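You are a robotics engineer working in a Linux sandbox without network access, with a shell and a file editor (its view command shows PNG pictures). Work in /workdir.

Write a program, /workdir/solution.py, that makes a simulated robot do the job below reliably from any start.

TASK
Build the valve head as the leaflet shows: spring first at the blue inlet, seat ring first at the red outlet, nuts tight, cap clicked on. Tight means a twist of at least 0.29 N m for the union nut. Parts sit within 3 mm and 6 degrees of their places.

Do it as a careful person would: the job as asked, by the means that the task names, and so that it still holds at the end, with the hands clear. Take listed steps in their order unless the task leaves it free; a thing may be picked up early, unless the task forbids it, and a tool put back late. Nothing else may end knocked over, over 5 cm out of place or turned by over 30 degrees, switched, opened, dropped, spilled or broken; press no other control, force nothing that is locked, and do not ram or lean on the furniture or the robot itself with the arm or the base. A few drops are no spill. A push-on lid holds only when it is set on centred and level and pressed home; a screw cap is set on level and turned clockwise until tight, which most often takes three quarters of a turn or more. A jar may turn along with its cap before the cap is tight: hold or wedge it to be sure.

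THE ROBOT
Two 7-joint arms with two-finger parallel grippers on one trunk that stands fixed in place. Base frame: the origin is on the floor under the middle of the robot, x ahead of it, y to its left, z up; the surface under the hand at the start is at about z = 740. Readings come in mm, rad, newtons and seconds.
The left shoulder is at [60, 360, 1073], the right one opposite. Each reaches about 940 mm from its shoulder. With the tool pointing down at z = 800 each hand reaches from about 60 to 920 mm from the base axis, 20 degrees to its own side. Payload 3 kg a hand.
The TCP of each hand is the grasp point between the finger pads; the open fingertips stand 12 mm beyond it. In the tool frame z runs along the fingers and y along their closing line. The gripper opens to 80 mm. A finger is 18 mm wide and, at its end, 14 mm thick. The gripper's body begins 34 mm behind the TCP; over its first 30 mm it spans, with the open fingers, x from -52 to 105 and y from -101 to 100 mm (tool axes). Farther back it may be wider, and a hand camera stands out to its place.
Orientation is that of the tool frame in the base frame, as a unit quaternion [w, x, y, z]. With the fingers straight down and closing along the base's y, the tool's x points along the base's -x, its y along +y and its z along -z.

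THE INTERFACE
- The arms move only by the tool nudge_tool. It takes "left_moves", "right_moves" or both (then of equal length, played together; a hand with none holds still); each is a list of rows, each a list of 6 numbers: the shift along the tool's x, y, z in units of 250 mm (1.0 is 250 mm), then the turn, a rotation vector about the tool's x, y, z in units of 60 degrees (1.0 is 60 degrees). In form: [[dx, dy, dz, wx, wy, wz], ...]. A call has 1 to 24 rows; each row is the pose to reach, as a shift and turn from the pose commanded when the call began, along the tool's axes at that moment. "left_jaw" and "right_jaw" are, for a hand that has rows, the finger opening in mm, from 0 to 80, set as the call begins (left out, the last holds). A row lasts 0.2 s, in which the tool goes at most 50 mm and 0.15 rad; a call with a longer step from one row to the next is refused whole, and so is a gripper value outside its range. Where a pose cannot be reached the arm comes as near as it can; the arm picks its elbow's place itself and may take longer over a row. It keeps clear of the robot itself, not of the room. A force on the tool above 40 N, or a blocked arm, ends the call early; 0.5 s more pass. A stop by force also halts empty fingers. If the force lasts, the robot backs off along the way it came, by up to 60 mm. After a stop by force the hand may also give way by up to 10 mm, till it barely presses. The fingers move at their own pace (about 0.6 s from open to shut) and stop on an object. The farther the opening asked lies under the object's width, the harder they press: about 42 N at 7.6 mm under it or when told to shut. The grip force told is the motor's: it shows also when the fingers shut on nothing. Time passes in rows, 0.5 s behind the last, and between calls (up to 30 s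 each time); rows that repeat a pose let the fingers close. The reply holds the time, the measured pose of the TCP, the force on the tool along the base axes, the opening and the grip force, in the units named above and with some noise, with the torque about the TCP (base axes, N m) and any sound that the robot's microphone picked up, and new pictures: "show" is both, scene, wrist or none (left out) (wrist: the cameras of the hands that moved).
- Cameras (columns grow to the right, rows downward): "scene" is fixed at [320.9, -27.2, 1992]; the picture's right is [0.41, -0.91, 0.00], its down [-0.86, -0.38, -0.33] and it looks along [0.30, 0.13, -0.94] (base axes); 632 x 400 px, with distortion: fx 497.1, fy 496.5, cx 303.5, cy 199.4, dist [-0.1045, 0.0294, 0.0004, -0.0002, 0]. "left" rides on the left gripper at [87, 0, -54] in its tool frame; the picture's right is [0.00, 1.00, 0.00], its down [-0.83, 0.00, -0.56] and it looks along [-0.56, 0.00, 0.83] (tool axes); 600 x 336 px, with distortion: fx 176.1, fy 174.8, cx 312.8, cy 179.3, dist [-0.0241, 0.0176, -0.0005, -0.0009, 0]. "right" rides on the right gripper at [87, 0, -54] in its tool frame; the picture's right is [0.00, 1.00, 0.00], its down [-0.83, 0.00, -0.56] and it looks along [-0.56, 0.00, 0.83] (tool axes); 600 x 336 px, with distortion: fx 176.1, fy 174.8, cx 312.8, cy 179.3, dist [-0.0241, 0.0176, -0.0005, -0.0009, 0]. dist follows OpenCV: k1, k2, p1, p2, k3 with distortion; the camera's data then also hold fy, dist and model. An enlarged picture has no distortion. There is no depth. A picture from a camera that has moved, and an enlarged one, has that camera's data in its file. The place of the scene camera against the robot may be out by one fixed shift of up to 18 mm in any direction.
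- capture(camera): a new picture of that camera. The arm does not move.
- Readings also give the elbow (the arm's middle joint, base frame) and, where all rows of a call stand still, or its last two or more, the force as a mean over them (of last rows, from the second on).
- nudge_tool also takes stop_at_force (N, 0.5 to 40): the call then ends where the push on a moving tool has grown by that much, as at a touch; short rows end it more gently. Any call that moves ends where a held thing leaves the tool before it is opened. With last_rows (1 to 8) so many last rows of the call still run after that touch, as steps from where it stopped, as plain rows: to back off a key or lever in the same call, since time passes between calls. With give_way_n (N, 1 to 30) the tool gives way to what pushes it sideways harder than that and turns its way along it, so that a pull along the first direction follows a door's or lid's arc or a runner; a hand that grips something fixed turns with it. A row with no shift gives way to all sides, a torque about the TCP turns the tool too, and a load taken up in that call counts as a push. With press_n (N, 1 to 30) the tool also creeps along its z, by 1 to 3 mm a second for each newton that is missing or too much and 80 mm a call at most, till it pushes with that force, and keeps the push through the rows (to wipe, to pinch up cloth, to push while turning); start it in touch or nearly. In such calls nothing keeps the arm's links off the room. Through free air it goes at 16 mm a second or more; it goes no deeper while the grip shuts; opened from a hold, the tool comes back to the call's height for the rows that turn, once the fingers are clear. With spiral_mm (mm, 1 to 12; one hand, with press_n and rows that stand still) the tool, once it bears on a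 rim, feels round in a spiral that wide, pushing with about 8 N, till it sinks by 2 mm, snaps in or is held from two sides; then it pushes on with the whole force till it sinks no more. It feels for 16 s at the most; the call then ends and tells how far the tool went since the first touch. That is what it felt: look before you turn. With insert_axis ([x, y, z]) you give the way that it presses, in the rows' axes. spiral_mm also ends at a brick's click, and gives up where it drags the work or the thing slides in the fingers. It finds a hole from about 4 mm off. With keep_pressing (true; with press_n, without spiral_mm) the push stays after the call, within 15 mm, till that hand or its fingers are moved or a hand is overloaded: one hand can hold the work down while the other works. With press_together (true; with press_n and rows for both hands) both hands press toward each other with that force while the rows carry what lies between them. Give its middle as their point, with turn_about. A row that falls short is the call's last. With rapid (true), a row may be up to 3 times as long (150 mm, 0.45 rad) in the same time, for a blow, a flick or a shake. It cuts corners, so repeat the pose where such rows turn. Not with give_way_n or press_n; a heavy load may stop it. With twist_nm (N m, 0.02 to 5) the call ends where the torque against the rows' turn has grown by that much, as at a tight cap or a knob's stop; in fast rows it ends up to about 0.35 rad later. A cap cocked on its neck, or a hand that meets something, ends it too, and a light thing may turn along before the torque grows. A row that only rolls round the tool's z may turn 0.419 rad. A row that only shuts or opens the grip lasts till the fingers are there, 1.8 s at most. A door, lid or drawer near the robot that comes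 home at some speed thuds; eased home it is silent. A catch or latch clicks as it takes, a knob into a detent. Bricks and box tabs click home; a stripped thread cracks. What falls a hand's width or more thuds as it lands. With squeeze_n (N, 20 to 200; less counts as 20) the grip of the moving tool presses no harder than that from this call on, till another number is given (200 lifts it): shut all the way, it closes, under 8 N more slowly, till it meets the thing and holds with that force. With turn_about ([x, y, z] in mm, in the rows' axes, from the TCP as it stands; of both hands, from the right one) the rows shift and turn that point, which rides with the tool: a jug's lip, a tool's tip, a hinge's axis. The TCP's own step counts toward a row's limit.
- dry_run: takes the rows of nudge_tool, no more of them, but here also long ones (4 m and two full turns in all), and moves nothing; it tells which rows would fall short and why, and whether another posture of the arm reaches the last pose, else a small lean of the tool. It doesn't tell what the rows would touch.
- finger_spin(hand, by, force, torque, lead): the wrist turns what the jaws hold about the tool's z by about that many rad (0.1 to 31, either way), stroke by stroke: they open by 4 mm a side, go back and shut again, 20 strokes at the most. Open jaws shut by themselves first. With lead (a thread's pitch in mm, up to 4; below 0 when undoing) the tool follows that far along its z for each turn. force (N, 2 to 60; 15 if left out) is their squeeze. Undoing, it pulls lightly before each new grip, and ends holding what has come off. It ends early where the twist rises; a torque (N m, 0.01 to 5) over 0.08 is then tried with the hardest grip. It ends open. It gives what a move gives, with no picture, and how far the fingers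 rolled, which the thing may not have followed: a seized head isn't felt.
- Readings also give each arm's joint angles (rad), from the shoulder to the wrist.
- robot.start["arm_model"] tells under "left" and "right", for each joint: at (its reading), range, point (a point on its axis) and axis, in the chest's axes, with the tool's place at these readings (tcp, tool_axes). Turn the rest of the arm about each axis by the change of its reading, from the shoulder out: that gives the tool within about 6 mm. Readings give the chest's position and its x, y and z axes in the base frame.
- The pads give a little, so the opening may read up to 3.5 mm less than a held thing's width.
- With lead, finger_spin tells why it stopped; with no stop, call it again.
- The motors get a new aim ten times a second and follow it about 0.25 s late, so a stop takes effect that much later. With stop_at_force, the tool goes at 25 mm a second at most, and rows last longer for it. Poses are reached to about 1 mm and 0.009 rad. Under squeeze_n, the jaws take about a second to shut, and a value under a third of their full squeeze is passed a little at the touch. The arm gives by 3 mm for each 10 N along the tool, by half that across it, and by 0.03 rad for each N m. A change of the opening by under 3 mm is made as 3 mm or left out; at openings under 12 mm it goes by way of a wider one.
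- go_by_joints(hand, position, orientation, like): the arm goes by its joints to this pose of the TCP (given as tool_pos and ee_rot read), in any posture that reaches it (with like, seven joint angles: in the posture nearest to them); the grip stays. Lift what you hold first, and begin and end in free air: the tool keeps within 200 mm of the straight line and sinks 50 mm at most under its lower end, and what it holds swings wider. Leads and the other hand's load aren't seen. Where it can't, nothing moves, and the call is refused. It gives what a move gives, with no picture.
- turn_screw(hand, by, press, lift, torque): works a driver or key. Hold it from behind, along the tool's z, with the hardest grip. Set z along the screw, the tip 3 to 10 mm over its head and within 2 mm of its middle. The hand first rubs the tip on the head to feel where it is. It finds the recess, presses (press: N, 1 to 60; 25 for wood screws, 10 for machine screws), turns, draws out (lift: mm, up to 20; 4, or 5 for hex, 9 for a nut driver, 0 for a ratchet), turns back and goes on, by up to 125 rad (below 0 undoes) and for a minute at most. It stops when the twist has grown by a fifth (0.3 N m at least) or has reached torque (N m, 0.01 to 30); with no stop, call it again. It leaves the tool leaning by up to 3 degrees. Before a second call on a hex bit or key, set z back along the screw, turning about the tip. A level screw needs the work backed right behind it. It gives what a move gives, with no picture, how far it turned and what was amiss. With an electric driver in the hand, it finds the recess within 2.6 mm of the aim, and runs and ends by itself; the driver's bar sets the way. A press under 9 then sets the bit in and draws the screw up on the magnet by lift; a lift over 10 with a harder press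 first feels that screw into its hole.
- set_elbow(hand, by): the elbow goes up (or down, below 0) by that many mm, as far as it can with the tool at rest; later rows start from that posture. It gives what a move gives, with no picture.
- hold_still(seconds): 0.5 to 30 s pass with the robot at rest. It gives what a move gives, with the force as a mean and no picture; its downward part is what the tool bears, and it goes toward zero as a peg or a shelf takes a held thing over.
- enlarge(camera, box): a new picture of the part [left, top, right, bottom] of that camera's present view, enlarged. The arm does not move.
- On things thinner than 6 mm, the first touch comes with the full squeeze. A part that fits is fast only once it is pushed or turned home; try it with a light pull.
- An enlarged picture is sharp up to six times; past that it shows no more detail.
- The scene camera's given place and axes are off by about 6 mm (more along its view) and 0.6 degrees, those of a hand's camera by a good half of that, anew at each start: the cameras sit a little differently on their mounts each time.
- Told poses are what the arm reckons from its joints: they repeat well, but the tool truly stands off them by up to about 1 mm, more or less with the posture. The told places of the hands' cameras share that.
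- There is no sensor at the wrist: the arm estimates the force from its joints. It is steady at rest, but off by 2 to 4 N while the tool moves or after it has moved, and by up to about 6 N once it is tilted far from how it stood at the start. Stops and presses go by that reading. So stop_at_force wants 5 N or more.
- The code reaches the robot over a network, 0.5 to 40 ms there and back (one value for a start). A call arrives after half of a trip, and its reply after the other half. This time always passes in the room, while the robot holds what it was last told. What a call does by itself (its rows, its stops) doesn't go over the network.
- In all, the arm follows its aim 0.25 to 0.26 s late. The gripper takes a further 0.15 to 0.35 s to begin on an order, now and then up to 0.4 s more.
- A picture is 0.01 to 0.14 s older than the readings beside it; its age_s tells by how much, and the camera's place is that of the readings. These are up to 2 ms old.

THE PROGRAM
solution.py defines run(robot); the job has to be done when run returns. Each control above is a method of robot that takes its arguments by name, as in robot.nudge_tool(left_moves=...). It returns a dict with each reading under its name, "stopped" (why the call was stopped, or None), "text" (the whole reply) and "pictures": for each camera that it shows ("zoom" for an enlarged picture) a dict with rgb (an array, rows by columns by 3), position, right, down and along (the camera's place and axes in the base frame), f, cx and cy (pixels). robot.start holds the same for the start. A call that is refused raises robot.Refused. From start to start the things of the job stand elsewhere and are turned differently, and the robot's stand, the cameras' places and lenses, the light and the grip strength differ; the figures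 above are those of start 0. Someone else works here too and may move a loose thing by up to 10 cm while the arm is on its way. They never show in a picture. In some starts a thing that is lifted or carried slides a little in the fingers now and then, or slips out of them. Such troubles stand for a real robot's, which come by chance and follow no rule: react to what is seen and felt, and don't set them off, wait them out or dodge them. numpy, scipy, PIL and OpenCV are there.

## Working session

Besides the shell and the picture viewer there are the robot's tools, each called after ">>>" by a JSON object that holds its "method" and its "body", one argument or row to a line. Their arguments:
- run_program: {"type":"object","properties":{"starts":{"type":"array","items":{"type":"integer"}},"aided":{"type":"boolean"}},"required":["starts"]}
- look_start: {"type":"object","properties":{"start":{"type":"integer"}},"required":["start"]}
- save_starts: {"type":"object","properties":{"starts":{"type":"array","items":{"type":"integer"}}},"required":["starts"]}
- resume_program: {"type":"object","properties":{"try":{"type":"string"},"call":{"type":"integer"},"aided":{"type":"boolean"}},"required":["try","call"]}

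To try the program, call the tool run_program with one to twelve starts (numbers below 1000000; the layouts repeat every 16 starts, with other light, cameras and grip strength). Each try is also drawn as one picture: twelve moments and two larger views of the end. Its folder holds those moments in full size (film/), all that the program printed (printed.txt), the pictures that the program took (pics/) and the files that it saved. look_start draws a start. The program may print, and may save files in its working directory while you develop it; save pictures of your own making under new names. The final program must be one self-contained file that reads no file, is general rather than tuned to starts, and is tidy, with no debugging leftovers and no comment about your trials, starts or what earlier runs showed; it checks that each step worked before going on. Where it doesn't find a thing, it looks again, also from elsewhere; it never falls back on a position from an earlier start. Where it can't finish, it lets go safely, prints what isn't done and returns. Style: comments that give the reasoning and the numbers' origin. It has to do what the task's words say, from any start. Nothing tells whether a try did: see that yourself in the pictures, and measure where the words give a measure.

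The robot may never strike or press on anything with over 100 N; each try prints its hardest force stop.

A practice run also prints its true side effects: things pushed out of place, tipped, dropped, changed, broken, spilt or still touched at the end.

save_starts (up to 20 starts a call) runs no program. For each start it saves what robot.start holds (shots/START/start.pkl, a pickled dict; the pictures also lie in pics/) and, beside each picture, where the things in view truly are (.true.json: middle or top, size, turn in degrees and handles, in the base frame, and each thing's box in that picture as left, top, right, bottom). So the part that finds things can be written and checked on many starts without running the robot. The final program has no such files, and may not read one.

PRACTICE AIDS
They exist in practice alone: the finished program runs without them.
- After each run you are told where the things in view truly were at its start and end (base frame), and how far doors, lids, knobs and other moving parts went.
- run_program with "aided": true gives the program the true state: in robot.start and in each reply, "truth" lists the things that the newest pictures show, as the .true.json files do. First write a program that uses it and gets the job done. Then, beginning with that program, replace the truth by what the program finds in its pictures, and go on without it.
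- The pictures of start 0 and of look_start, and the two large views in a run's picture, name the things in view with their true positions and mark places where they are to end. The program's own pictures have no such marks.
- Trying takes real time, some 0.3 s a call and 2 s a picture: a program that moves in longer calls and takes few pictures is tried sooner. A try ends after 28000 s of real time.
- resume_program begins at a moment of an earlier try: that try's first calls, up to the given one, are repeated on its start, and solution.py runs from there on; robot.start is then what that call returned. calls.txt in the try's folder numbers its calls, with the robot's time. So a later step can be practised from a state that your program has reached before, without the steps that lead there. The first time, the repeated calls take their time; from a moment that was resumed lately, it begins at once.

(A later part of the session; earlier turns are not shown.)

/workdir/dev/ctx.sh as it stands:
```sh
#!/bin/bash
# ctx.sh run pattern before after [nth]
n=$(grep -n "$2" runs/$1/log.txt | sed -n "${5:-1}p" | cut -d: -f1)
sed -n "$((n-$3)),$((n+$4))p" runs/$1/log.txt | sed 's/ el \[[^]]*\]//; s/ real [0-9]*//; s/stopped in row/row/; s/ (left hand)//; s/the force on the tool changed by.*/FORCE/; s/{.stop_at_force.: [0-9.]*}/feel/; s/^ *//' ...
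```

>>> {"method": "run_program", "body": {
  "starts": [2,4,6,8,10,12,14,0],
  "aided": true
}}

```text
start 2: the program ran to its end; ended at 1209 s after 811 calls; force stops 0; side effects: none; picture: runs/036_start2/film.png
truly, at the start (base frame, mm): valve head body middle [574.0, 56.0, 773.0], turned -116.0 degrees; valve spring middle [434.0, 72.0, 750.0], turned 17.0 degrees; valve ball middle [601.0, 333.0, 751.0], turned 6.0 degrees; seat ring middle [611.0, 210.0, 746.0], turned -80.0 degrees; red gasket middle [735.0, 116.0, 756.0], turned -76.0 degrees; seat ring middle [670.0, 285.0, 746.0], turned -76.0 degrees; valve ball middle [766.0, 287.0, 751.0], turned -7.0 degrees; valve spring middle [508.0, 204.0, 750.0], turned -90.0 degrees; red gasket middle [736.0, 23.0, 756.0], turned -98.0 degrees; barbed hose tail middle [707.0, 208.0, 762.0], turned -104.0 degrees; filling nozzle middle [803.0, 399.0, 767.0], turned -13.0 degrees; union nut middle [450.0, 289.0, 749.0], turned 91.0 degrees; union nut middle [548.0, 428.0, 749.0], turned -156.0 degrees; nozzle cap middle [725.0, 355.0, 750.0], turned -86.0 degrees; coil nut middle [567.0, -207.0, 746.0], turned -90.0 degrees; coil nut middle [642.0, -207.0, 746.0], turned -90.0 degrees
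truly, at the end (base frame, mm): valve head body middle [574.0, 56.0, 773.0], turned -116.0 degrees; valve spring middle [434.0, 72.0, 750.0], turned 17.0 degrees; valve ball middle [601.0, 333.0, 751.0], turned 6.0 degrees; seat ring middle [601.0, 265.0, 746.0], turned -44.0 degrees; red gasket middle [735.0, 116.0, 756.0], turned -76.0 degrees; seat ring middle [671.0, 285.0, 746.0], turned -76.0 degrees; valve ball middle [766.0, 287.0, 751.0], turned -7.0 degrees; valve spring middle [508.0, 204.0, 750.0], turned -90.0 degrees; red gasket middle [736.0, 23.0, 756.0], turned -98.0 degrees; barbed hose tail middle [430.0, 228.0, 762.0], turned -76.0 degrees; filling nozzle middle [651.0, -75.0, 767.0], turned 51.0 degrees; union nut middle [439.0, 322.0, 749.0], turned 101.0 degrees; union nut middle [548.0, 428.0, 749.0], turned -156.0 degrees; nozzle cap middle [528.0, -78.0, 750.0], turned -160.0 degrees; coil nut middle [567.0, -207.0, 746.0], turned -90.0 degrees; coil nut middle [642.0, -207.0, 746.0], turned -90.0 degrees
DROP nozzle body [641.0, 58.0, 1001.0] [([652.0, 45.0, 752.0], 104)]
 -> True 134 calls
DROP union nut mat [487.0, 287.0, 1002.0] [([440.0, 321.0, 749.0], 0)]
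 -> True 48 calls
DROP hose tail body [580.0, 55.0, 1001.0] [([483.0, 187.0, 755.0], 102)]
 M: here was no room to take the hose tail
 -> True 154 calls
DROP seat ring mat [647.0, 208.0, 1002.0] [([658.0, 296.0, 754.0], 133)]
 -> True 87 calls
 M:  not where and as it was thought to be
DROP cap body [602.0, 3.0, 1001.0] [([698.0, -92.0, 750.0], 90)]
 -> True 108 calls

start 4: the program ran to its end; ended at 1142 s after 735 calls; force stops 0; side effects: none; picture: runs/036_start4/film.png
truly, at the start (base frame, mm): valve head body middle [487.0, 2.0, 773.0], turned -52.0 degrees; valve spring middle [586.0, 154.0, 750.0], turned -104.0 degrees; valve ball middle [690.0, 179.0, 751.0], turned -96.0 degrees; seat ring middle [639.0, 59.0, 746.0], turned 155.0 degrees; red gasket middle [737.0, 112.0, 756.0], turned -90.0 degrees; seat ring middle [658.0, 205.0, 746.0], turned -130.0 degrees; valve ball middle [616.0, -37.0, 751.0], turned -165.0 degrees; valve spring middle [511.0, 298.0, 750.0], turned -88.0 degrees; red gasket middle [742.0, -14.0, 752.0], turned -88.0 degrees; barbed hose tail middle [805.0, 69.0, 762.0], turned 51.0 degrees; filling nozzle middle [729.0, 341.0, 767.0], turned -129.0 degrees; union nut middle [584.0, 431.0, 749.0], turned 99.0 degrees; union nut middle [583.0, 347.0, 749.0], turned -160.0 degrees; nozzle cap middle [654.0, 262.0, 750.0], turned -61.0 degrees; coil nut middle [567.0, -207.0, 746.0], turned -90.0 degrees; coil nut middle [642.0, -207.0, 746.0], turned -90.0 degrees
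truly, at the end (base frame, mm): valve head body middle [487.0, 2.0, 773.0], turned -52.0 degrees; valve spring middle [565.0, 107.0, 750.0], turned -51.0 degrees; valve ball middle [690.0, 179.0, 751.0], turned -96.0 degrees; seat ring middle [639.0, 59.0, 746.0], turned 155.0 degrees; red gasket middle [737.0, 112.0, 756.0], turned -90.0 degrees; seat ring middle [658.0, 205.0, 746.0], turned -130.0 degrees; valve ball middle [616.0, -37.0, 751.0], turned -165.0 degrees; valve spring middle [511.0, 298.0, 750.0], turned -88.0 degrees; red gasket middle [742.0, -14.0, 752.0], turned -88.0 degrees; barbed hose tail middle [362.0, -78.0, 762.0], turned -15.0 degrees; filling nozzle middle [715.0, 371.0, 767.0], turned 83.0 degrees; union nut middle [584.0, 431.0, 749.0], turned 99.0 degrees; union nut middle [458.0, 166.0, 749.0], turned 131.0 degrees; nozzle cap middle [392.0, 106.0, 750.0], turned 89.0 degrees; valve head leaflet middle [945.0, 144.0, 873.0], turned -90.0 degrees; coil nut middle [567.0, -207.0, 746.0], turned -90.0 degrees
DROP union nut body [540.0, -13.0, 1001.0] [([500.0, 53.0, 764.0], 138)]
 -> True 131 calls
DROP hose tail body [447.0, 28.0, 1002.0] [([383.0, 4.0, 755.0], 102)]
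 -> True 90 calls
 M:  not where and as it was thought to be
DROP cap body [515.0, 16.0, 1001.0] [([480.0, 16.0, 778.0], 0)]
 -> True 84 calls
DROP spring body [540.0, -20.0, 1002.0] [([495.0, 17.0, 778.0], 180)]
 -> True 86 calls
DROP nozzle mat [762.0, 340.0, 1002.0] [([716.0, 371.0, 767.0], 0)]
 -> True 50 calls

start 6: the program ran to its end; ended at 1052 s after 675 calls; force stops 0; side effects: none; picture: runs/036_start6/film.png
truly, at the start (base frame, mm): valve head body middle [446.0, 81.0, 773.0], turned 104.0 degrees; valve spring middle [517.0, 215.0, 750.0], turned -160.0 degrees; valve ball middle [629.0, 18.0, 751.0], turned -168.0 degrees; seat ring middle [691.0, 200.0, 746.0], turned -59.0 degrees; red gasket middle [748.0, 120.0, 756.0], turned -94.0 degrees; seat ring middle [751.0, 193.0, 746.0], turned -122.0 degrees; valve ball middle [635.0, -63.0, 751.0], turned 29.0 degrees; valve spring middle [522.0, 284.0, 750.0], turned -21.0 degrees; red gasket middle [734.0, 49.0, 756.0], turned -93.0 degrees; barbed hose tail middle [760.0, 292.0, 762.0], turned 54.0 degrees; filling nozzle middle [801.0, 49.0, 767.0], turned 104.0 degrees; union nut middle [416.0, 377.0, 749.0], turned -19.0 degrees; union nut middle [637.0, 448.0, 749.0], turned -82.0 degrees; nozzle cap middle [837.0, 435.0, 750.0], turned -155.0 degrees; coil nut middle [642.0, -207.0, 746.0], turned -90.0 degrees; coil nut middle [717.0, -207.0, 746.0], turned -90.0 degrees
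truly, at the end (base frame, mm): valve head body middle [446.0, 81.0, 773.0], turned 104.0 degrees; valve spring middle [517.0, 215.0, 750.0], turned -160.0 degrees; valve ball middle [629.0, 18.0, 751.0], turned -168.0 degrees; seat ring middle [691.0, 200.0, 746.0], turned -59.0 degrees; red gasket middle [748.0, 120.0, 756.0], turned -94.0 degrees; seat ring middle [751.0, 193.0, 746.0], turned -122.0 degrees; valve ball middle [635.0, -63.0, 751.0], turned 29.0 degrees; valve spring middle [382.0, -40.0, 750.0], turned -58.0 degrees; red gasket middle [568.0, 163.0, 742.0], turned 41.0 degrees; barbed hose tail middle [454.0, -65.0, 762.0], turned 85.0 degrees; filling nozzle middle [801.0, 49.0, 767.0], turned 104.0 degrees; union nut middle [382.0, 388.0, 749.0], turned 81.0 degrees; union nut middle [637.0, 448.0, 749.0], turned -82.0 degrees; nozzle cap middle [518.0, -80.0, 750.0], turned 69.0 degrees; coil nut middle [567.0, -207.0, 746.0], turned -90.0 degrees; coil nut middle [642.0, -207.0, 746.0], turned -90.0 degrees
DROP gasket body [496.0, 127.0, 1002.0] [([487.0, 127.0, 751.0], 150)]
 -> True 85 calls
DROP cap body [500.0, 3.0, 1002.0] [([522.0, -121.0, 750.0], 90)]
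 -> True 92 calls
DROP union nut mat [450.0, 376.0, 1001.0] [([382.0, 388.0, 749.0], 0)]
 -> True 50 calls
DROP spring body [472.0, 72.0, 1001.0] [([438.0, 72.0, 778.0], 0)]
 -> True 94 calls
DROP hose tail body [458.0, 70.0, 1002.0] [([368.0, 45.0, 755.0], 102)]
 -> True 88 calls

start 8: the program ran to its end; ended at 699 s after 464 calls; force stops 0; side effects: none; picture: runs/036_start8/film.png
truly, at the start (base frame, mm): valve head body middle [642.0, -50.0, 773.0], turned -10.0 degrees; valve spring middle [618.0, 184.0, 750.0], turned -61.0 degrees; valve ball middle [707.0, 27.0, 751.0], turned 20.0 degrees; seat ring middle [743.0, 217.0, 746.0], turned -69.0 degrees; red gasket middle [837.0, 112.0, 756.0], turned -90.0 degrees; seat ring middle [840.0, 280.0, 746.0], turned 30.0 degrees; valve ball middle [764.0, -40.0, 751.0], turned 94.0 degrees; valve spring middle [669.0, 303.0, 750.0], turned -59.0 degrees; red gasket middle [826.0, 38.0, 753.0], turned -91.0 degrees; barbed hose tail middle [705.0, 121.0, 762.0], turned -119.0 degrees; filling nozzle middle [597.0, 253.0, 767.0], turned 49.0 degrees; union nut middle [490.0, 301.0, 749.0], turned 57.0 degrees; union nut middle [651.0, 420.0, 749.0], turned -23.0 degrees; nozzle cap middle [842.0, 218.0, 750.0], turned -177.0 degrees; coil nut middle [667.0, -207.0, 746.0], turned -90.0 degrees; coil nut middle [742.0, -207.0, 746.0], turned -90.0 degrees
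truly, at the end (base frame, mm): valve head body middle [642.0, -50.0, 773.0], turned -10.0 degrees; valve spring middle [618.0, 184.0, 750.0], turned -61.0 degrees; valve ball middle [707.0, 27.0, 751.0], turned 20.0 degrees; seat ring middle [743.0, 217.0, 746.0], turned -69.0 degrees; red gasket middle [575.0, 67.0, 742.0], turned 139.0 degrees; seat ring middle [840.0, 280.0, 746.0], turned 30.0 degrees; valve ball middle [764.0, -40.0, 751.0], turned 94.0 degrees; valve spring middle [669.0, 303.0, 750.0], turned -59.0 degrees; red gasket middle [826.0, 38.0, 753.0], turned -91.0 degrees; barbed hose tail middle [705.0, 121.0, 762.0], turned -119.0 degrees; filling nozzle middle [616.0, 255.0, 767.0], turned 107.0 degrees; union nut middle [775.0, -95.0, 749.0], turned 46.0 degrees; union nut middle [651.0, 420.0, 749.0], turned -23.0 degrees; nozzle cap middle [641.0, 82.0, 750.0], turned 99.0 degrees; coil nut middle [742.0, -207.0, 746.0], turned -90.0 degrees; coil nut middle [667.0, -207.0, 746.0], turned -90.0 degrees
DROP cap body [710.0, -29.0, 1001.0] [([691.0, 83.0, 750.0], 180)]
 -> True 52 calls
DROP nozzle mat [633.0, 254.0, 1002.0] [([622.0, 258.0, 752.0], 104)]
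 -> True 97 calls
DROP gasket body [654.0, -46.0, 1002.0] [([644.0, -44.0, 770.0], 180), ([826.0, 38.0, 753.0], 17)]
 -> True 69 calls
Traceback (most recent call last):
  File "solution.py", line 1946, in run
    j.view(level(h.at)+UP*760,posture(0),300,10,150)
    ~~~~~~^^^^^^^^^^^^^^^^^^^^^^^^^^^^^^^^^^^^^^^^^^
  File "solution.py", line 1071, in view
    self.travel(viewpoint(target, axes, distance, slant), axes)
    ~~~~~~~~~~~^^^^^^^^^^^^^^^^^^^^^^^^^^^^^^^^^^^^^^^^^^^^^^^^
  File "solution.py", line 1062, in travel
    raise Mishap("the arm was stopped on its way")
<run_path>.Mishap: the arm was stopped on its way

start 10: the program ran to its end; ended at 932 s after 633 calls; force stops 0; side effects: none; picture: runs/036_start10/film.png
truly, at the start (base frame, mm): valve head body middle [584.0, 37.0, 773.0], turned -146.0 degrees; valve spring middle [614.0, 193.0, 750.0], turned -71.0 degrees; valve ball middle [828.0, -186.0, 751.0], turned 131.0 degrees; seat ring middle [694.0, 154.0, 746.0], turned -66.0 degrees; red gasket middle [784.0, 119.0, 756.0], turned -85.0 degrees; seat ring middle [742.0, 264.0, 746.0], turned -96.0 degrees; valve ball middle [728.0, -74.0, 751.0], turned 0.0 degrees; valve spring middle [578.0, 293.0, 750.0], turned 91.0 degrees; red gasket middle [790.0, 52.0, 756.0], turned -71.0 degrees; barbed hose tail middle [555.0, 198.0, 762.0], turned -143.0 degrees; filling nozzle middle [833.0, 249.0, 767.0], turned 80.0 degrees; union nut middle [594.0, 445.0, 749.0], turned -145.0 degrees; union nut middle [732.0, 407.0, 749.0], turned -78.0 degrees; nozzle cap middle [803.0, 414.0, 750.0], turned 87.0 degrees; coil nut middle [617.0, -207.0, 746.0], turned -90.0 degrees; coil nut middle [692.0, -207.0, 746.0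], turned -90.0 degrees
truly, at the end (base frame, mm): valve head body middle [584.0, 37.0, 773.0], turned -146.0 degrees; valve spring middle [616.0, 199.0, 750.0], turned -69.0 degrees; valve ball middle [828.0, -186.0, 751.0], turned 131.0 degrees; seat ring middle [694.0, 154.0, 746.0], turned -66.0 degrees; red gasket middle [797.0, 306.0, 742.0], turned -167.0 degrees; seat ring middle [708.0, 92.0, 746.0], turned -36.0 degrees; valve ball middle [728.0, -74.0, 751.0], turned 0.0 degrees; valve spring middle [578.0, 293.0, 750.0], turned 91.0 degrees; red gasket middle [790.0, 52.0, 756.0], turned -71.0 degrees; barbed hose tail middle [549.0, 195.0, 762.0], turned 145.0 degrees; filling nozzle middle [482.0, 144.0, 767.0], turned 43.0 degrees; union nut middle [594.0, 445.0, 749.0], turned -145.0 degrees; union nut middle [732.0, 407.0, 749.0], turned -78.0 degrees; nozzle cap middle [803.0, 414.0, 750.0], turned 87.0 degrees; coil nut middle [617.0, -207.0, 746.0], turned -90.0 degrees; valve head leaflet middle [990.0, 151.0, 873.0], turned -92.0 degrees
DROP nozzle body [582.0, 63.0, 1002.0] [([520.0, 101.0, 752.0], 104)]
 -> True 91 calls
DROP gasket mat [817.0, 206.0, 1002.0] [([771.0, 270.0, 748.0], 158)]
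 -> True 84 calls
DROP seat ring body [668.0, 65.0, 1002.0] [([633.0, 63.0, 812.0], 0)]
 -> True 86 calls
DROP hose tail body [641.0, 100.0, 1002.0] [([521.0, 106.0, 755.0], 102)]
 M: e hose tail slipped out of the fingers
 -> True 161 calls
Trying again: the hose tail slipped out of the fingers.
Traceback (most recent call last):
  File "solution.py", line 1952, in run
    if j.hand.load: j.attempt(j.set_down,3)
                    ~~~~~~~~~^^^^^^^^^^^^^^
  File "solution.py", line 1765, in attempt
    action()
    ~~~~~~^^
  File "solution.py", line 1873, in g
    try: r=f(self,*a,**k)
           ~^^^^^^^^^^^^^
  File "solution.py", line 1513, in set_down
    self.check_load()
    ~~~~~~~~~~~~~~~^^
  File "solution.py", line 1873, in g
    try: r=f(self,*a,**k)
           ~^^^^^^^^^^^^^
  File "solution.py", line 1454, in check_load
    hand, held = self.hand, self.hand.held
                            ^^^^^^^^^^^^^^
  File "solution.py", line 545, in held
    return Thing(self.load.shape, self.at + self.axes @ self.load.at, self.axes @ self.load.axes)
                 ^^^^^^^^^^^^^^^
AttributeError: 'NoneType' object has no attribute 'shape'

start 12: the program ran to its end; ended at 1754 s after 958 calls; force stops 0; side effects: none; picture: runs/036_start12/film.png
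truly, at the start (base frame, mm): valve head body middle [622.0, -62.0, 773.0], turned -87.0 degrees; valve spring middle [654.0, 144.0, 750.0], turned -68.0 degrees; valve ball middle [629.0, 253.0, 751.0], turned -164.0 degrees; seat ring middle [569.0, 150.0, 746.0], turned -115.0 degrees; red gasket middle [738.0, 122.0, 756.0], turned -87.0 degrees; seat ring middle [680.0, 290.0, 746.0], turned 160.0 degrees; valve ball middle [531.0, 87.0, 751.0], turned -47.0 degrees; valve spring middle [502.0, 262.0, 750.0], turned -96.0 degrees; red gasket middle [737.0, 64.0, 756.0], turned -86.0 degrees; barbed hose tail middle [463.0, 134.0, 762.0], turned 78.0 degrees; filling nozzle middle [595.0, 85.0, 767.0], turned 18.0 degrees; union nut middle [418.0, 261.0, 749.0], turned -39.0 degrees; union nut middle [527.0, 409.0, 749.0], turned -102.0 degrees; nozzle cap middle [766.0, 334.0, 750.0], turned -166.0 degrees; coil nut middle [642.0, -207.0, 746.0], turned -90.0 degrees; coil nut middle [717.0, -207.0, 746.0], turned -90.0 degrees
truly, at the end (base frame, mm): valve head body middle [622.0, -62.0, 773.0], turned -87.0 degrees; valve spring middle [964.0, -188.0, 755.0], turned 165.0 degrees; valve ball middle [629.0, 253.0, 751.0], turned -164.0 degrees; seat ring middle [658.0, 71.0, 746.0], turned 82.0 degrees; red gasket middle [476.0, -46.0, 742.0], turned -163.0 degrees; seat ring middle [680.0, 290.0, 746.0], turned 160.0 degrees; valve ball middle [531.0, 87.0, 751.0], turned -47.0 degrees; valve spring middle [502.0, 262.0, 750.0], turned -96.0 degrees; red gasket middle [737.0, 64.0, 756.0], turned -86.0 degrees; barbed hose tail middle [463.0, 134.0, 762.0], turned 78.0 degrees; filling nozzle middle [602.0, 115.0, 767.0], turned -96.0 degrees;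 union nut middle [418.0, 261.0, 749.0], turned -39.0 degrees; union nut middle [527.0, 409.0, 749.0], turned -102.0 degrees; nozzle cap middle [744.0, 310.0, 750.0], turned -154.0 degrees; coil nut middle [567.0, -207.0, 746.0], turned -90.0 degrees; coil nut middle [642.0, -207.0, 746.0], turned -90.0 degrees
DROP spring body [680.0, -83.0, 1002.0] [([964.0, -188.0, 755.0], 90)]
 F: no spring is to be seen
 -> False 392 calls
DROP seat ring body [684.0, -41.0, 1002.0] [([663.0, -22.0, 746.0], 0)]
 M:  close on the seat ring as they should
 M:  not where and as it was thought to be
 -> True 125 calls
DROP nozzle body [674.0, -79.0, 1001.0] [([683.0, -21.0, 752.0], 104)]
 -> True 93 calls
DROP cap mat [760.0, 340.0, 1001.0] [([718.0, 299.0, 750.0], 180)]
 -> True 52 calls
DROP gasket body [630.0, -33.0, 1001.0] [([558.0, -63.0, 742.0], 0)]
 -> True 59 calls

start 14: the program ran to its end; ended at 1319 s after 885 calls; force stops 1, the hardest at 47 N; side effects: none; picture: runs/036_start14/film.png
truly, at the start (base frame, mm): valve head body middle [660.0, 135.0, 773.0], turned -75.0 degrees; valve spring middle [777.0, 274.0, 750.0], turned -76.0 degrees; valve ball middle [717.0, 16.0, 751.0], turned -17.0 degrees; seat ring middle [832.0, 238.0, 746.0], turned -96.0 degrees; red gasket middle [837.0, 162.0, 756.0], turned -90.0 degrees; seat ring middle [748.0, 355.0, 746.0], turned -73.0 degrees; valve ball middle [659.0, 25.0, 751.0], turned -26.0 degrees; valve spring middle [625.0, 252.0, 750.0], turned 153.0 degrees; red gasket middle [835.0, 79.0, 756.0], turned -86.0 degrees; barbed hose tail middle [763.0, -55.0, 762.0], turned -159.0 degrees; filling nozzle middle [917.0, 492.0, 767.0], turned 65.0 degrees; union nut middle [587.0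, 346.0, 749.0], turned 55.0 degrees; union nut middle [782.0, 425.0, 749.0], turned -14.0 degrees; nozzle cap middle [850.0, 375.0, 750.0], turned -97.0 degrees; coil nut middle [667.0, -157.0, 746.0], turned -90.0 degrees; coil nut middle [742.0, -157.0, 746.0], turned -90.0 degrees
truly, at the end (base frame, mm): valve head body middle [660.0, 135.0, 773.0], turned -75.0 degrees; valve spring middle [777.0, 274.0, 750.0], turned -76.0 degrees; valve ball middle [717.0, 16.0, 751.0], turned -17.0 degrees; seat ring middle [545.0, 41.0, 746.0], turned -76.0 degrees; red gasket middle [837.0, 162.0, 756.0], turned -90.0 degrees; seat ring middle [748.0, 355.0, 746.0], turned -73.0 degrees; valve ball middle [659.0, 25.0, 751.0], turned -26.0 degrees; valve spring middle [625.0, 252.0, 750.0], turned 153.0 degrees; red gasket middle [835.0, 79.0, 756.0], turned -86.0 degrees; barbed hose tail middle [482.0, 119.0, 762.0], turned 155.0 degrees; filling nozzle middle [521.0, 183.0, 767.0], turned -147.0 degrees; union nut middle [672.0, 343.0, 749.0], turned -129.0 degrees; union nut middle [782.0, 425.0, 749.0], turned -14.0 degrees; nozzle cap middle [594.0, 399.0, 750.0], turned -150.0 degrees
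DROP seat ring body [662.0, 96.0, 1002.0] [([608.0, 92.0, 746.0], 180)]
 -> True 52 calls
DROP hose tail body [670.0, 96.0, 1001.0] [([615.0, 35.0, 755.0], 102)]
 M: here was no room to take the hose tail
 M: the arm was stopped on its way
 -> True 192 calls
DROP union nut body [722.0, 137.0, 1001.0] [([743.0, 153.0, 749.0], 180)]
 M:  not where and as it was thought to be
 -> True 136 calls
DROP nozzle body [649.0, 152.0, 1002.0] [([550.0, 142.0, 767.0], 0)]
 -> True 49 calls
DROP cap body [683.0, 197.0, 1002.0] [([632.0, 319.0, 750.0], 90)]
 M: there was no room to take the cap
 -> True 159 calls

start 0: the program ran to its end; ended at 1825 s after 1081 calls; force stops 0; side effects: none; picture: runs/036_start0/film.png
truly, at the start (base frame, mm): valve head body middle [628.0, -9.0, 773.0], turned 76.0 degrees; valve spring middle [554.0, 158.0, 750.0], turned 79.0 degrees; valve ball middle [714.0, 74.0, 751.0], turned -16.0 degrees; seat ring middle [615.0, 116.0, 746.0], turned -62.0 degrees; red gasket middle [837.0, 112.0, 756.0], turned -90.0 degrees; seat ring middle [616.0, 207.0, 746.0], turned 94.0 degrees; valve ball middle [680.0, 159.0, 751.0], turned 5.0 degrees; valve spring middle [739.0, 308.0, 750.0], turned -90.0 degrees; red gasket middle [832.0, 15.0, 755.0], turned -99.0 degrees; barbed hose tail middle [759.0, 147.0, 762.0], turned -56.0 degrees; filling nozzle middle [820.0, 202.0, 767.0], turned 100.0 degrees; union nut middle [561.0, 318.0, 749.0], turned 1.0 degrees; union nut middle [838.0, 287.0, 749.0], turned 31.0 degrees; nozzle cap middle [786.0, 433.0, 750.0], turned -148.0 degrees; coil nut middle [667.0, -207.0, 746.0], turned -90.0 degrees; coil nut middle [742.0, -207.0, 746.0], turned -90.0 degrees
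truly, at the end (base frame, mm): valve head body middle [628.0, -9.0, 773.0], turned 76.0 degrees; valve spring middle [554.0, 158.0, 750.0], turned 79.0 degrees; valve ball middle [714.0, 74.0, 751.0], turned -16.0 degrees; seat ring middle [673.0, 86.0, 746.0], turned -61.0 degrees; red gasket middle [667.0, -14.0, 757.0], turned -99.0 degrees; seat ring middle [610.0, 245.0, 746.0], turned 25.0 degrees; valve ball middle [680.0, 159.0, 751.0], turned 5.0 degrees; valve spring middle [739.0, 308.0, 750.0], turned -90.0 degrees; red gasket middle [832.0, 15.0, 755.0], turned -99.0 degrees; barbed hose tail middle [507.0, -77.0, 762.0], turned -35.0 degrees; filling nozzle middle [446.0, 54.0, 767.0], turned 18.0 degrees; union nut middle [533.0, 332.0, 749.0], turned 72.0 degrees; union nut middle [838.0, 287.0, 749.0], turned 31.0 degrees; nozzle cap middle [786.0, 433.0, 750.0], turned -148.0 degrees; valve head leaflet middle [1035.0, 158.0, 873.0], turned -92.0 degrees; coil nut middle [667.0, -207.0, 746.0], turned -90.0 degrees
DROP hose tail body [649.0, -69.0, 1002.0] [([613.0, -69.0, 828.0], 0)]
 -> True 86 calls
DROP union nut mat [594.0, 317.0, 1001.0] [([533.0, 332.0, 749.0], 0)]
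 -> True 47 calls
DROP gasket body [697.0, -13.0, 1001.0] [([667.0, -14.0, 757.0], 74)]
 F: no gasket is to be seen
 -> False 444 calls
DROP nozzle body [636.0, -6.0, 1001.0] [([538.0, -22.0, 752.0], 104)]
 M: the arm was stopped on its way
 -> True 116 calls
 M:  not where and as it was thought to be
DROP seat ring mat [651.0, 208.0, 1002.0] [([610.0, 246.0, 746.0], 0)]
 -> True 51 calls
```

```bash
cd /workdir; dev/ctx.sh 036_start14 "M: the arm was stopped" 22 1 | cut -c1-200; echo; grep -B2 -A1 OFF runs/036_start{8,0}/log.txt | sed 's/ gap.*el / el /' | cut -c17-250 | tail -24; grep -h LEAN runs/036*/log.txt | awk '{print $2,$4,$5,$9,$11,$12,$13}' | sort -u | shuf -n 24 --random-source=/bin/ls | tr '\n' '|'
```

```text
fit#44 [pick] hose tail at [511.4, 105.2, 754.3] tilt 101.3 score 0.61 col 0.65 | err [0.4, -0.8, 0.3] tilt 102
mv l t=522.3 n=2  p=[511.0, 104.7, 801.3] gap 42.2/0.0 F [-0.8, -1.2, 0.4] Tz 0.09 
mv l t=524.4 n=8 feel p=[511.6, 104.7, 767.4] gap 42.2/0.1 F [-0.5, -2.2, -0.1] Tz 0.12 
mv l t=526.3 n=7 feel p=[511.4, 105.5, 757.3] gap 42.2/0.1 F [-1.5, -1.5, -1.0] Tz 0.13 
> close_on [] call 350
mv l t=528.5 n=2 {'squeeze_n': 20, 'left_jaw': 0.0} p=[511.3, 105.6, 757.3] gap 19.8/17.0 F [-1.5, -1.4, -0.9] Tz 0.12 
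fit#45 [close_on] hose tail at [511.0, 104.9, 754.3] tilt 101.3 score 0.63 col 1.00 | err [0.0, -1.1, 0.3] tilt 102
load [0.57, -0.05, 3.07] gap 19.8
> set_down [] call 352
mv l t=529.8 n=3  p=[510.9, 105.4, 787.7] gap 19.8/16.9 F [-0.6, -2.8, 0.4] Tz 0.0 
mv l t=531.1 n=4  p=[511.0, 105.3, 787.7] gap 19.8/16.8 F [-0.7, -2.7, 0.4] Tz 0.0 
LEAN 25 roll -78 True joints [12.0, 27.0, 14.0, 131.0, 45.0, 27.0, -124.0]
TILTED ('barbed hose tail', (511.0, 106.0, 784.0)) 102
fit#46 [check_load] hose tail at [510.7, 104.6, 784.4] tilt 100.9 score 0.69 col 0.97 | err [-0.3, -1.4, 0.4] tilt 102
load [0.7, -0.06, 3.27] False
mv l t=534.0 n=9  p=[490.1, 89.5, 802.3] gap 19.8/16.7 F [-2.0, 0.1, -2.3] Tz -0.18 
mv l t=535.1 n=3  p=[490.2, 89.7, 802.0] gap 19.8/17.4 F [-1.9, 0.4, -2.1] Tz -0.17 
TILTED ('barbed hose tail', (492.0, 92.0, 799.0)) 77
mv l t=537.6 n=9  p=[508.5, 104.3, 795.5] gap 19.8/17.3 F [0.9, 0.1, -1.2] Tz -0.21 
mv tuck t=539.1 p=[486.6, 125.6, 765.3] ['stopped: the force on the tool passed its limit at 47 N (the readings are from after the stop); th']
OFF 42.7 mm 3.6 deg joints [92.0, 47.0, -48.0, 134.0, -53.0, 27.0, -33.0]
LEAN 54 roll -108 True joints [92.0, 47.0, -48.0, 134.0, -53.0, 27.0, -33.0]
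PRINT  M: the arm was stopped on its way
PRINT  M: the arm was stopped on its way

log.txt-    mv l t=697.2 n=3 {'left_jaw': 73.5} p=[712.0, -59.4, 860.3] el [315.0, 183.0, 1176.0] 
log.txt-    mv l t=699.2 n=9  p=[741.3, -58.8, 976.6] el [334.0, 190.0, 1126.0] 
log.txt:  OFF 25.5 mm 0.3 deg joints [33.0, 66.0, -6.0, 28.0, 5.0, 86.0, 31.0]
log.txt-PRINT Traceback (most recent call last):
62 11 True -14.0, 17.0, 120.0, 2.0]|52 -106 True -37.0, -43.0, 41.0, -56.0]|33 -155 True 10.0, 7.0, 73.0, -162.0]|48 -79 True -5.0, -49.0, 59.0, -26.0]|25 -154 True -2.0, 13.0, 52.0, -167.0]|34 -121 True 6.0, 32.0, 49.0, -157.0]|32 -155 True 0.0, -55.0, 14.0, -106.0]|27 -164 True -4.0, 10.0, 62.0, -172.0]|52 -89 True -16.0, -45.0, 60.0, -43.0]|32 -59 True -4.0, -33.0, 47.0, -22.0]|48 -93 True 4.0, -64.0, 57.0, -28.0]|25 -78 True 14.0, 45.0, 27.0, -124.0]|25 19 True -17.0, 8.0, 16.0, 18.0]|25 -73 True 24.0, 43.0, 24.0, -117.0]|27 -164 True -4.0, 10.0, 64.0, -172.0]|34 -120 True -2.0, 36.0, 49.0, -159.0]|32 -112 True -21.0, -59.0, 26.0, -52.0]|52 76 True -5.0, 52.0, 67.0, 20.0]|25 -32 True 19.0, 4.0, 17.0, -43.0]|32 -171 True -9.0, -19.0, -2.0, -150.0]|25 -163 True -6.0, 12.0, 86.0, -169.0]|52 -104 True -15.0, -70.0, 49.0, -26.0]|52 90 True -5.0, 60.0, 65.0, 32.0]|33 -155 True 9.0, 7.0, 74.0, -162.0]|
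```

```bash
cd /workdir; wc -l src/*.py; cat src/b_robot.py
```

```text
   453 src/a_vision.py
   257 src/b_robot.py
   244 src/c_bench.py
   838 src/d_job.py
   119 src/z_debug.py
  1911 total


# ---------------------------------------------------------------- the hands

DOWN = np.diag([-1.0, 1.0, -1.0])       # fingers down, closing along y, camera toward the robot
TIP = 12.0                              # the fingertips stand this far beyond the TCP
CAMERA = np.array([87.0, 0.0, -54.0])


def posture(yaw, pitch=0.0):
    """The tool's axes, closing line level. A positive pitch lowers the camera's side."""
    return turn(UP * yaw) @ turn(-EY * pitch) @ DOWN


def slab(xs, ys, zs):
    """Points 5 mm apart over a box given as (from, to) along each axis."""
    return np.array(list(itertools.product(*(np.linspace(a, b, int((b - a) / 5) + 1) for a, b in (xs, ys, zs)))))


# What of the hand can meet something from above or from the side, in the tool frame: the
# gripper's bar, its box, the camera with its bracket, and the wrist.
HULL = np.vstack([slab((-22, 22), (-101, 101), (-34, -34)), slab((-33, 33), (-102, 102), (-60, -60)),
                  slab((-53, -33), (-18, 18), (-45, -45)), slab((-53, -53), (-18, 18), (-90, -50)),
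                  slab((66, 106), (-17, 17), (-38, -38)), slab((108, 108), (-17, 17), (-75, -40)),
                  slab((33, 66), (-10, 10), (-70, -70)), *(circle(r, z, 40)[0] for r, z in ((55, -120), (75, -200)))])


def fingers(gap):
    """Points on the fingertips and, wider, on the fingers' backs."""
    one = np.vstack([slab((-9, 9), (0, 15), (TIP, TIP)), slab((-10, 10), (16, 26), (-15, -15))]) + EY * gap / 2
    return np.vstack([one, one * [1, -1, 1]])


class Mishap(Exception):
    """Something went amiss that another attempt may mend."""


class Failure(Exception):
    """The job can't be finished."""


class Rig:
    """The robot, its newest readings and the sounds it has heard."""

    def __init__(self, robot):
        self.robot, self.reading, self.heard = robot, robot.start, ""

    def call(self, name, **arguments):
        try:
            reply = getattr(self.robot, name)(**arguments)
        except self.robot.Refused as refusal:
            raise Mishap(f"the robot refused a call ({refusal})") from refusal
        if "left_tool_pos" in reply:
            self.reading = reply
        self.heard += "".join(line for line in reply["text"].splitlines() if line.startswith("heard"))
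        return reply


class Hand:
    """One arm with its gripper and camera."""

    def __init__(self, rig, side):
        self.rig, self.side = rig, side
        self.sign = 1 if side == "left" else -1
        self.shoulder = np.array([60.0, 360.0 * self.sign, 1073.0])
        self.aim = self.at, self.axes       # the commanded pose, from which rows are reckoned
        picture = rig.robot.start["pictures"][side]
        self.lens = picture["f"], np.array([picture["cx"], picture["cy"]]), np.array(picture["rgb"].shape[1::-1])
        self.camera_axes = self.axes.T @ np.c_[picture["right"], picture["down"], picture["along"]]
        self.mount, self.calibrated = np.zeros(6), False
        self.mat = None                     # the mat's tint in this camera
        self.load, self.load_gap = None, 0  # what it holds, in the tool frame, and at which opening

    def read(self, name):
        return np.array(self.rig.reading[f"{self.side}_{name}"], float)

    @property
    def at(self):
        return self.read("tool_pos")

    @property
    def axes(self):
        return Rotation.from_quat(np.roll(self.read("ee_rot"), -1)).as_matrix()

    @property
    def gap(self):
        return float(self.read("finger_gap"))

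    @property
    def held(self):
        """The load in the base frame."""
        return Thing(self.load.shape, self.at + self.axes @ self.load.at, self.axes @ self.load.axes)

    @held.setter
    def held(self, thing):
        self.load = Thing(thing.shape, (thing.at - self.at) @ self.axes, self.axes.T @ thing.axes, thing.score)

    def outline(self, jaw=None):
        """Points on the hand and its load, in the tool frame, with the fingers as they are and will be."""
        points = [HULL, fingers(self.gap), fingers(self.gap if jaw is None else jaw)]
        if self.load:
            radius, half = self.load.shape.radius, self.load.shape.height / 2
            points += [self.load.placed(circle(r, z, 16)[0]) for r in (radius, radius / 2) for z in (-half, half)]
        return np.vstack(points)

    # The last joint stands at about (yaw - bearing from the shoulder), mirrored for the right
    # arm, and runs from -209 to 119 degrees. Paths are laid in that angle so as never to wrap.
    def split(self, at, axes):
        """A tool orientation as the last joint's angle and a lean (a level rotation vector)."""
        lean = turn_onto(-UP, axes[:, 2])
        roll = self.sign * (heading(-lean.T @ axes[:, 0]) - heading(at - self.shoulder))
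        return (roll + 225) % 360 - 225, turn_of(lean)

    def join(self, at, roll, lean):
        return turn(lean) @ posture(self.sign * roll + heading(at - self.shoulder))

    def reaches(self, at, axes):
        """Whether the arm gets there with its elbow up, judged from its links: 327 mm to the elbow,
        393 to the wrist, then 88 aside and 207 along the tool. Some 10 mm and degrees are kept in hand."""
        z, span = axes[:, 2], at - self.shoulder
        out = unit(level(span - 207 * z))
        wrist = span - 207 * z - 88 * unit(out - (out @ z) * z)
        length, out = norm(wrist), unit(level(wrist))
        # The forearm isn't to swing out beyond both shoulder and hand, where a wall may stand.
        if not 230 + 100 * norm(level(z)) < length < 708 or self.sign * wrist[1] > max(self.sign * span[1], 0) + 30:
            return False
        # The forearm's axis is 12 degrees steeper than the line from elbow to wrist. The tool can
        # lean outward by 33 degrees more than that axis, but only as long as it doesn't lean aside too.
        slope = angle(wrist, -UP) - np.degrees(np.arccos((length ** 2 + 393 ** 2 - 327 ** 2) / (786 * length))) - 12
        across = np.cross(out, UP)
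        bend = slope - np.degrees(np.arctan2(z @ out, -z[2]))
        if bend < min(1.5 * abs(90 - angle(z, across)) - 22, 5):
            return False
        # Leaning aside turns the forearm, and the last joint has to make up for that.
        upright = turn_onto(z, -UP)
        twist = heading(upright @ turn(slope * across) @ -UP) - heading(span) if bend > 5 else 0
        roll = self.split(at, axes)[0]
        return -188 < roll < 98 and -195 < roll - self.sign * ((twist + 180) % 360 - 180) < 105

    def near(self, at, axes):
        """Whether the tool has got to that pose, give or take what friction explains several times over."""
        return norm(self.at - at) < 12 and norm(turn_of(self.axes @ axes.T)) < 6

    def line(self, start, end, step=45.0, turn_step=8.0):
        """The poses of a straight move, one to a row."""
        (roll0, lean0), (roll1, lean1) = self.split(*start), self.split(*end)
        swing = abs(roll1 - roll0) + norm(lean1 - lean0) + angle(level(start[0] - self.shoulder),
                                                                 level(end[0] - self.shoulder))
        count = int(max(norm(end[0] - start[0]) / step, swing / turn_step)) + 1
        poses = []
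        for share in np.arange(1, count + 1) / count:
            at = start[0] + share * (end[0] - start[0])
            poses.append((at, self.join(at, roll0 + share * (roll1 - roll0), lean0 + share * (lean1 - lean0))))
        return poses

    def play(self, poses, trust=0.3, jaw=None, **options):
        """Run through the poses; False if the move was stopped.

        The commanded pose is not told, so it is reckoned, and drawn toward the measured one by
        the share `trust`. In touch that is 0, or the arm's give would be asked for again and again.
        """
        if jaw is not None:
            options[f"{self.side}_jaw"] = float(jaw)
        for first in range(0, len(poses), 16):
            # Should the arm have fallen behind, it catches up in rows of its own.
            (at, axes), part = self.aim, poses[first:first + 16]
            part = (self.line(self.aim, part[0], 48, 8.4)[:-1] + part)[:24]
            rows = [np.r_[(p - at) @ axes / 250, turn_of(axes.T @ r) / 60].tolist() for p, r in part]
            reply = self.rig.call("nudge_tool", **{f"{self.side}_moves": rows}, **options)
            if reply["stopped"]:
                self.aim = self.at, self.axes
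                return False
            at, axes = part[-1]
            self.aim = at + trust * (self.at - at), turn(trust * turn_of(self.axes @ axes.T)) @ axes
        return True

    def go_by_joints(self, at, axes, like):
        quaternion = np.roll(Rotation.from_matrix(axes).as_quat(), 1)
        with contextlib.suppress(Mishap):       # then the arm stays as it is
            self.rig.call("go_by_joints", hand=self.side, position=at.tolist(), orientation=quaternion.tolist(),
                          like=np.asarray(like, float).tolist())

    def tuck(self, slack):
        """Swing the elbow in if it has strayed by more than `slack` degrees of the first joint.

        Rolling the tool lets the elbow drift sideways, and a wall stands some 70 mm from it.
        The first joint is held up to 10 degrees off the wrist's bearing, to the side that
        brings the elbow inward: that changes with the lean of the upper arm (second joint).
        """
        joints = np.degrees(self.read("joint angles"))
        bearing = -self.sign * heading(self.at - 207 * self.axes[:, 2] - self.shoulder)
        error = bearing + np.clip(joints[1] / 3, -10, 10) - joints[0]
        if abs(error) > slack:
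            like = joints + error * np.array([1, 0, -1.1, 0, joints[1] / 45, 0, -abs(joints[1]) / 80])
            self.go_by_joints(*self.aim, np.radians(like))

    def unwind(self, at):
        """Go up and over to a place in free air, and there take a posture like the one at the start."""
        for corner in (level(self.at) + UP * max(at[2], self.at[2]), at):
            self.move(corner, self.axes)
        self.go_by_joints(at, DOWN, self.rig.robot.start[f"{self.side}_joint angles"])
        self.aim = self.at, self.axes

    def sweep(self, way):
        """Follow the corners of a way through free air, minding the elbow, the more so far out.
        False if the arm was stopped or could not follow."""
        poses = [pose for leg in zip([self.aim, *way], way) for pose in self.line(*leg, 35, 8)]
        for first in range(0, len(poses), 9):
            part = poses[first:first + 9]
            self.tuck(6 if max(self.sign * at[1] for at, _ in part) > 150 else 20)
            if not (self.near(*self.aim) and self.play(part) and self.near(*part[-1])):
                self.aim = self.at, self.axes
                return False
        return True

    def move(self, at, axes=None, step=45.0, turn_step=8.0, **options):
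        """A straight move, with one more row to come to rest in."""
        poses = self.line(self.aim, (at, self.aim[1] if axes is None else axes), step, turn_step)
        return self.play(poses + poses[-1:], **options)

    def feel(self, at, axes=None, step=4.0, force=7.0, trust=0.3):
        """A slow move that ends at a touch (the force reading is off by up to 4 N while moving)."""
        return self.move(at, axes, step, trust=trust, stop_at_force=force)

    def settle(self, at, axes, within=0.6):
        """Joint friction leaves the tool up to 1 mm off its aim: correct that in small moves."""
        for _ in range(5):
            if norm(level(at - self.at)) < within and abs(at[2] - self.at[2]) < 1.3 * within:
                break
            self.move(at, axes, trust=0.6)

    def open(self, gap):
        for _ in range(3):
            if abs(self.gap - gap) > 3:     # the gripper makes no smaller change
                self.play([self.aim] * 2, trust=0, jaw=gap)

    def shut(self, force):
        """Close with that force and wait till the fingers stand."""
        for _ in range(4):
            self.play([self.aim] * 2, trust=0, jaw=0, squeeze_n=force)
            if self.read("grip_force") > 10:
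                break

    def look(self, point, radius):
        """An enlarged picture that takes in `radius` mm round the point."""
        f, middle, size = self.lens
        q = ((point - self.at) @ self.axes - CAMERA) @ self.camera_axes
        half = np.array([1.8, 1.0]) * np.clip(f * radius * norm(q) / q[2] ** 2, 28, size[1] / 2.1)
        centre = np.clip(middle + f * q[:2] / q[2], half, size - half)
        reply = self.rig.call("enlarge", camera=self.side, box=np.r_[centre - half, centre + half].tolist())
        return View(reply["pictures"]["zoom"], self.mount, self.mat, Thing(Fingers(self.gap), self.at, self.axes))


def viewpoint(target, axes, distance, slant):
    """Where the TCP must be for the camera to see the target `slant` degrees off the fingers'
    direction. The picture is free from -9 degrees to 47, where the fingertips begin."""
    return target - axes @ (CAMERA + distance * (turn(-EY * slant) @ UP))
```

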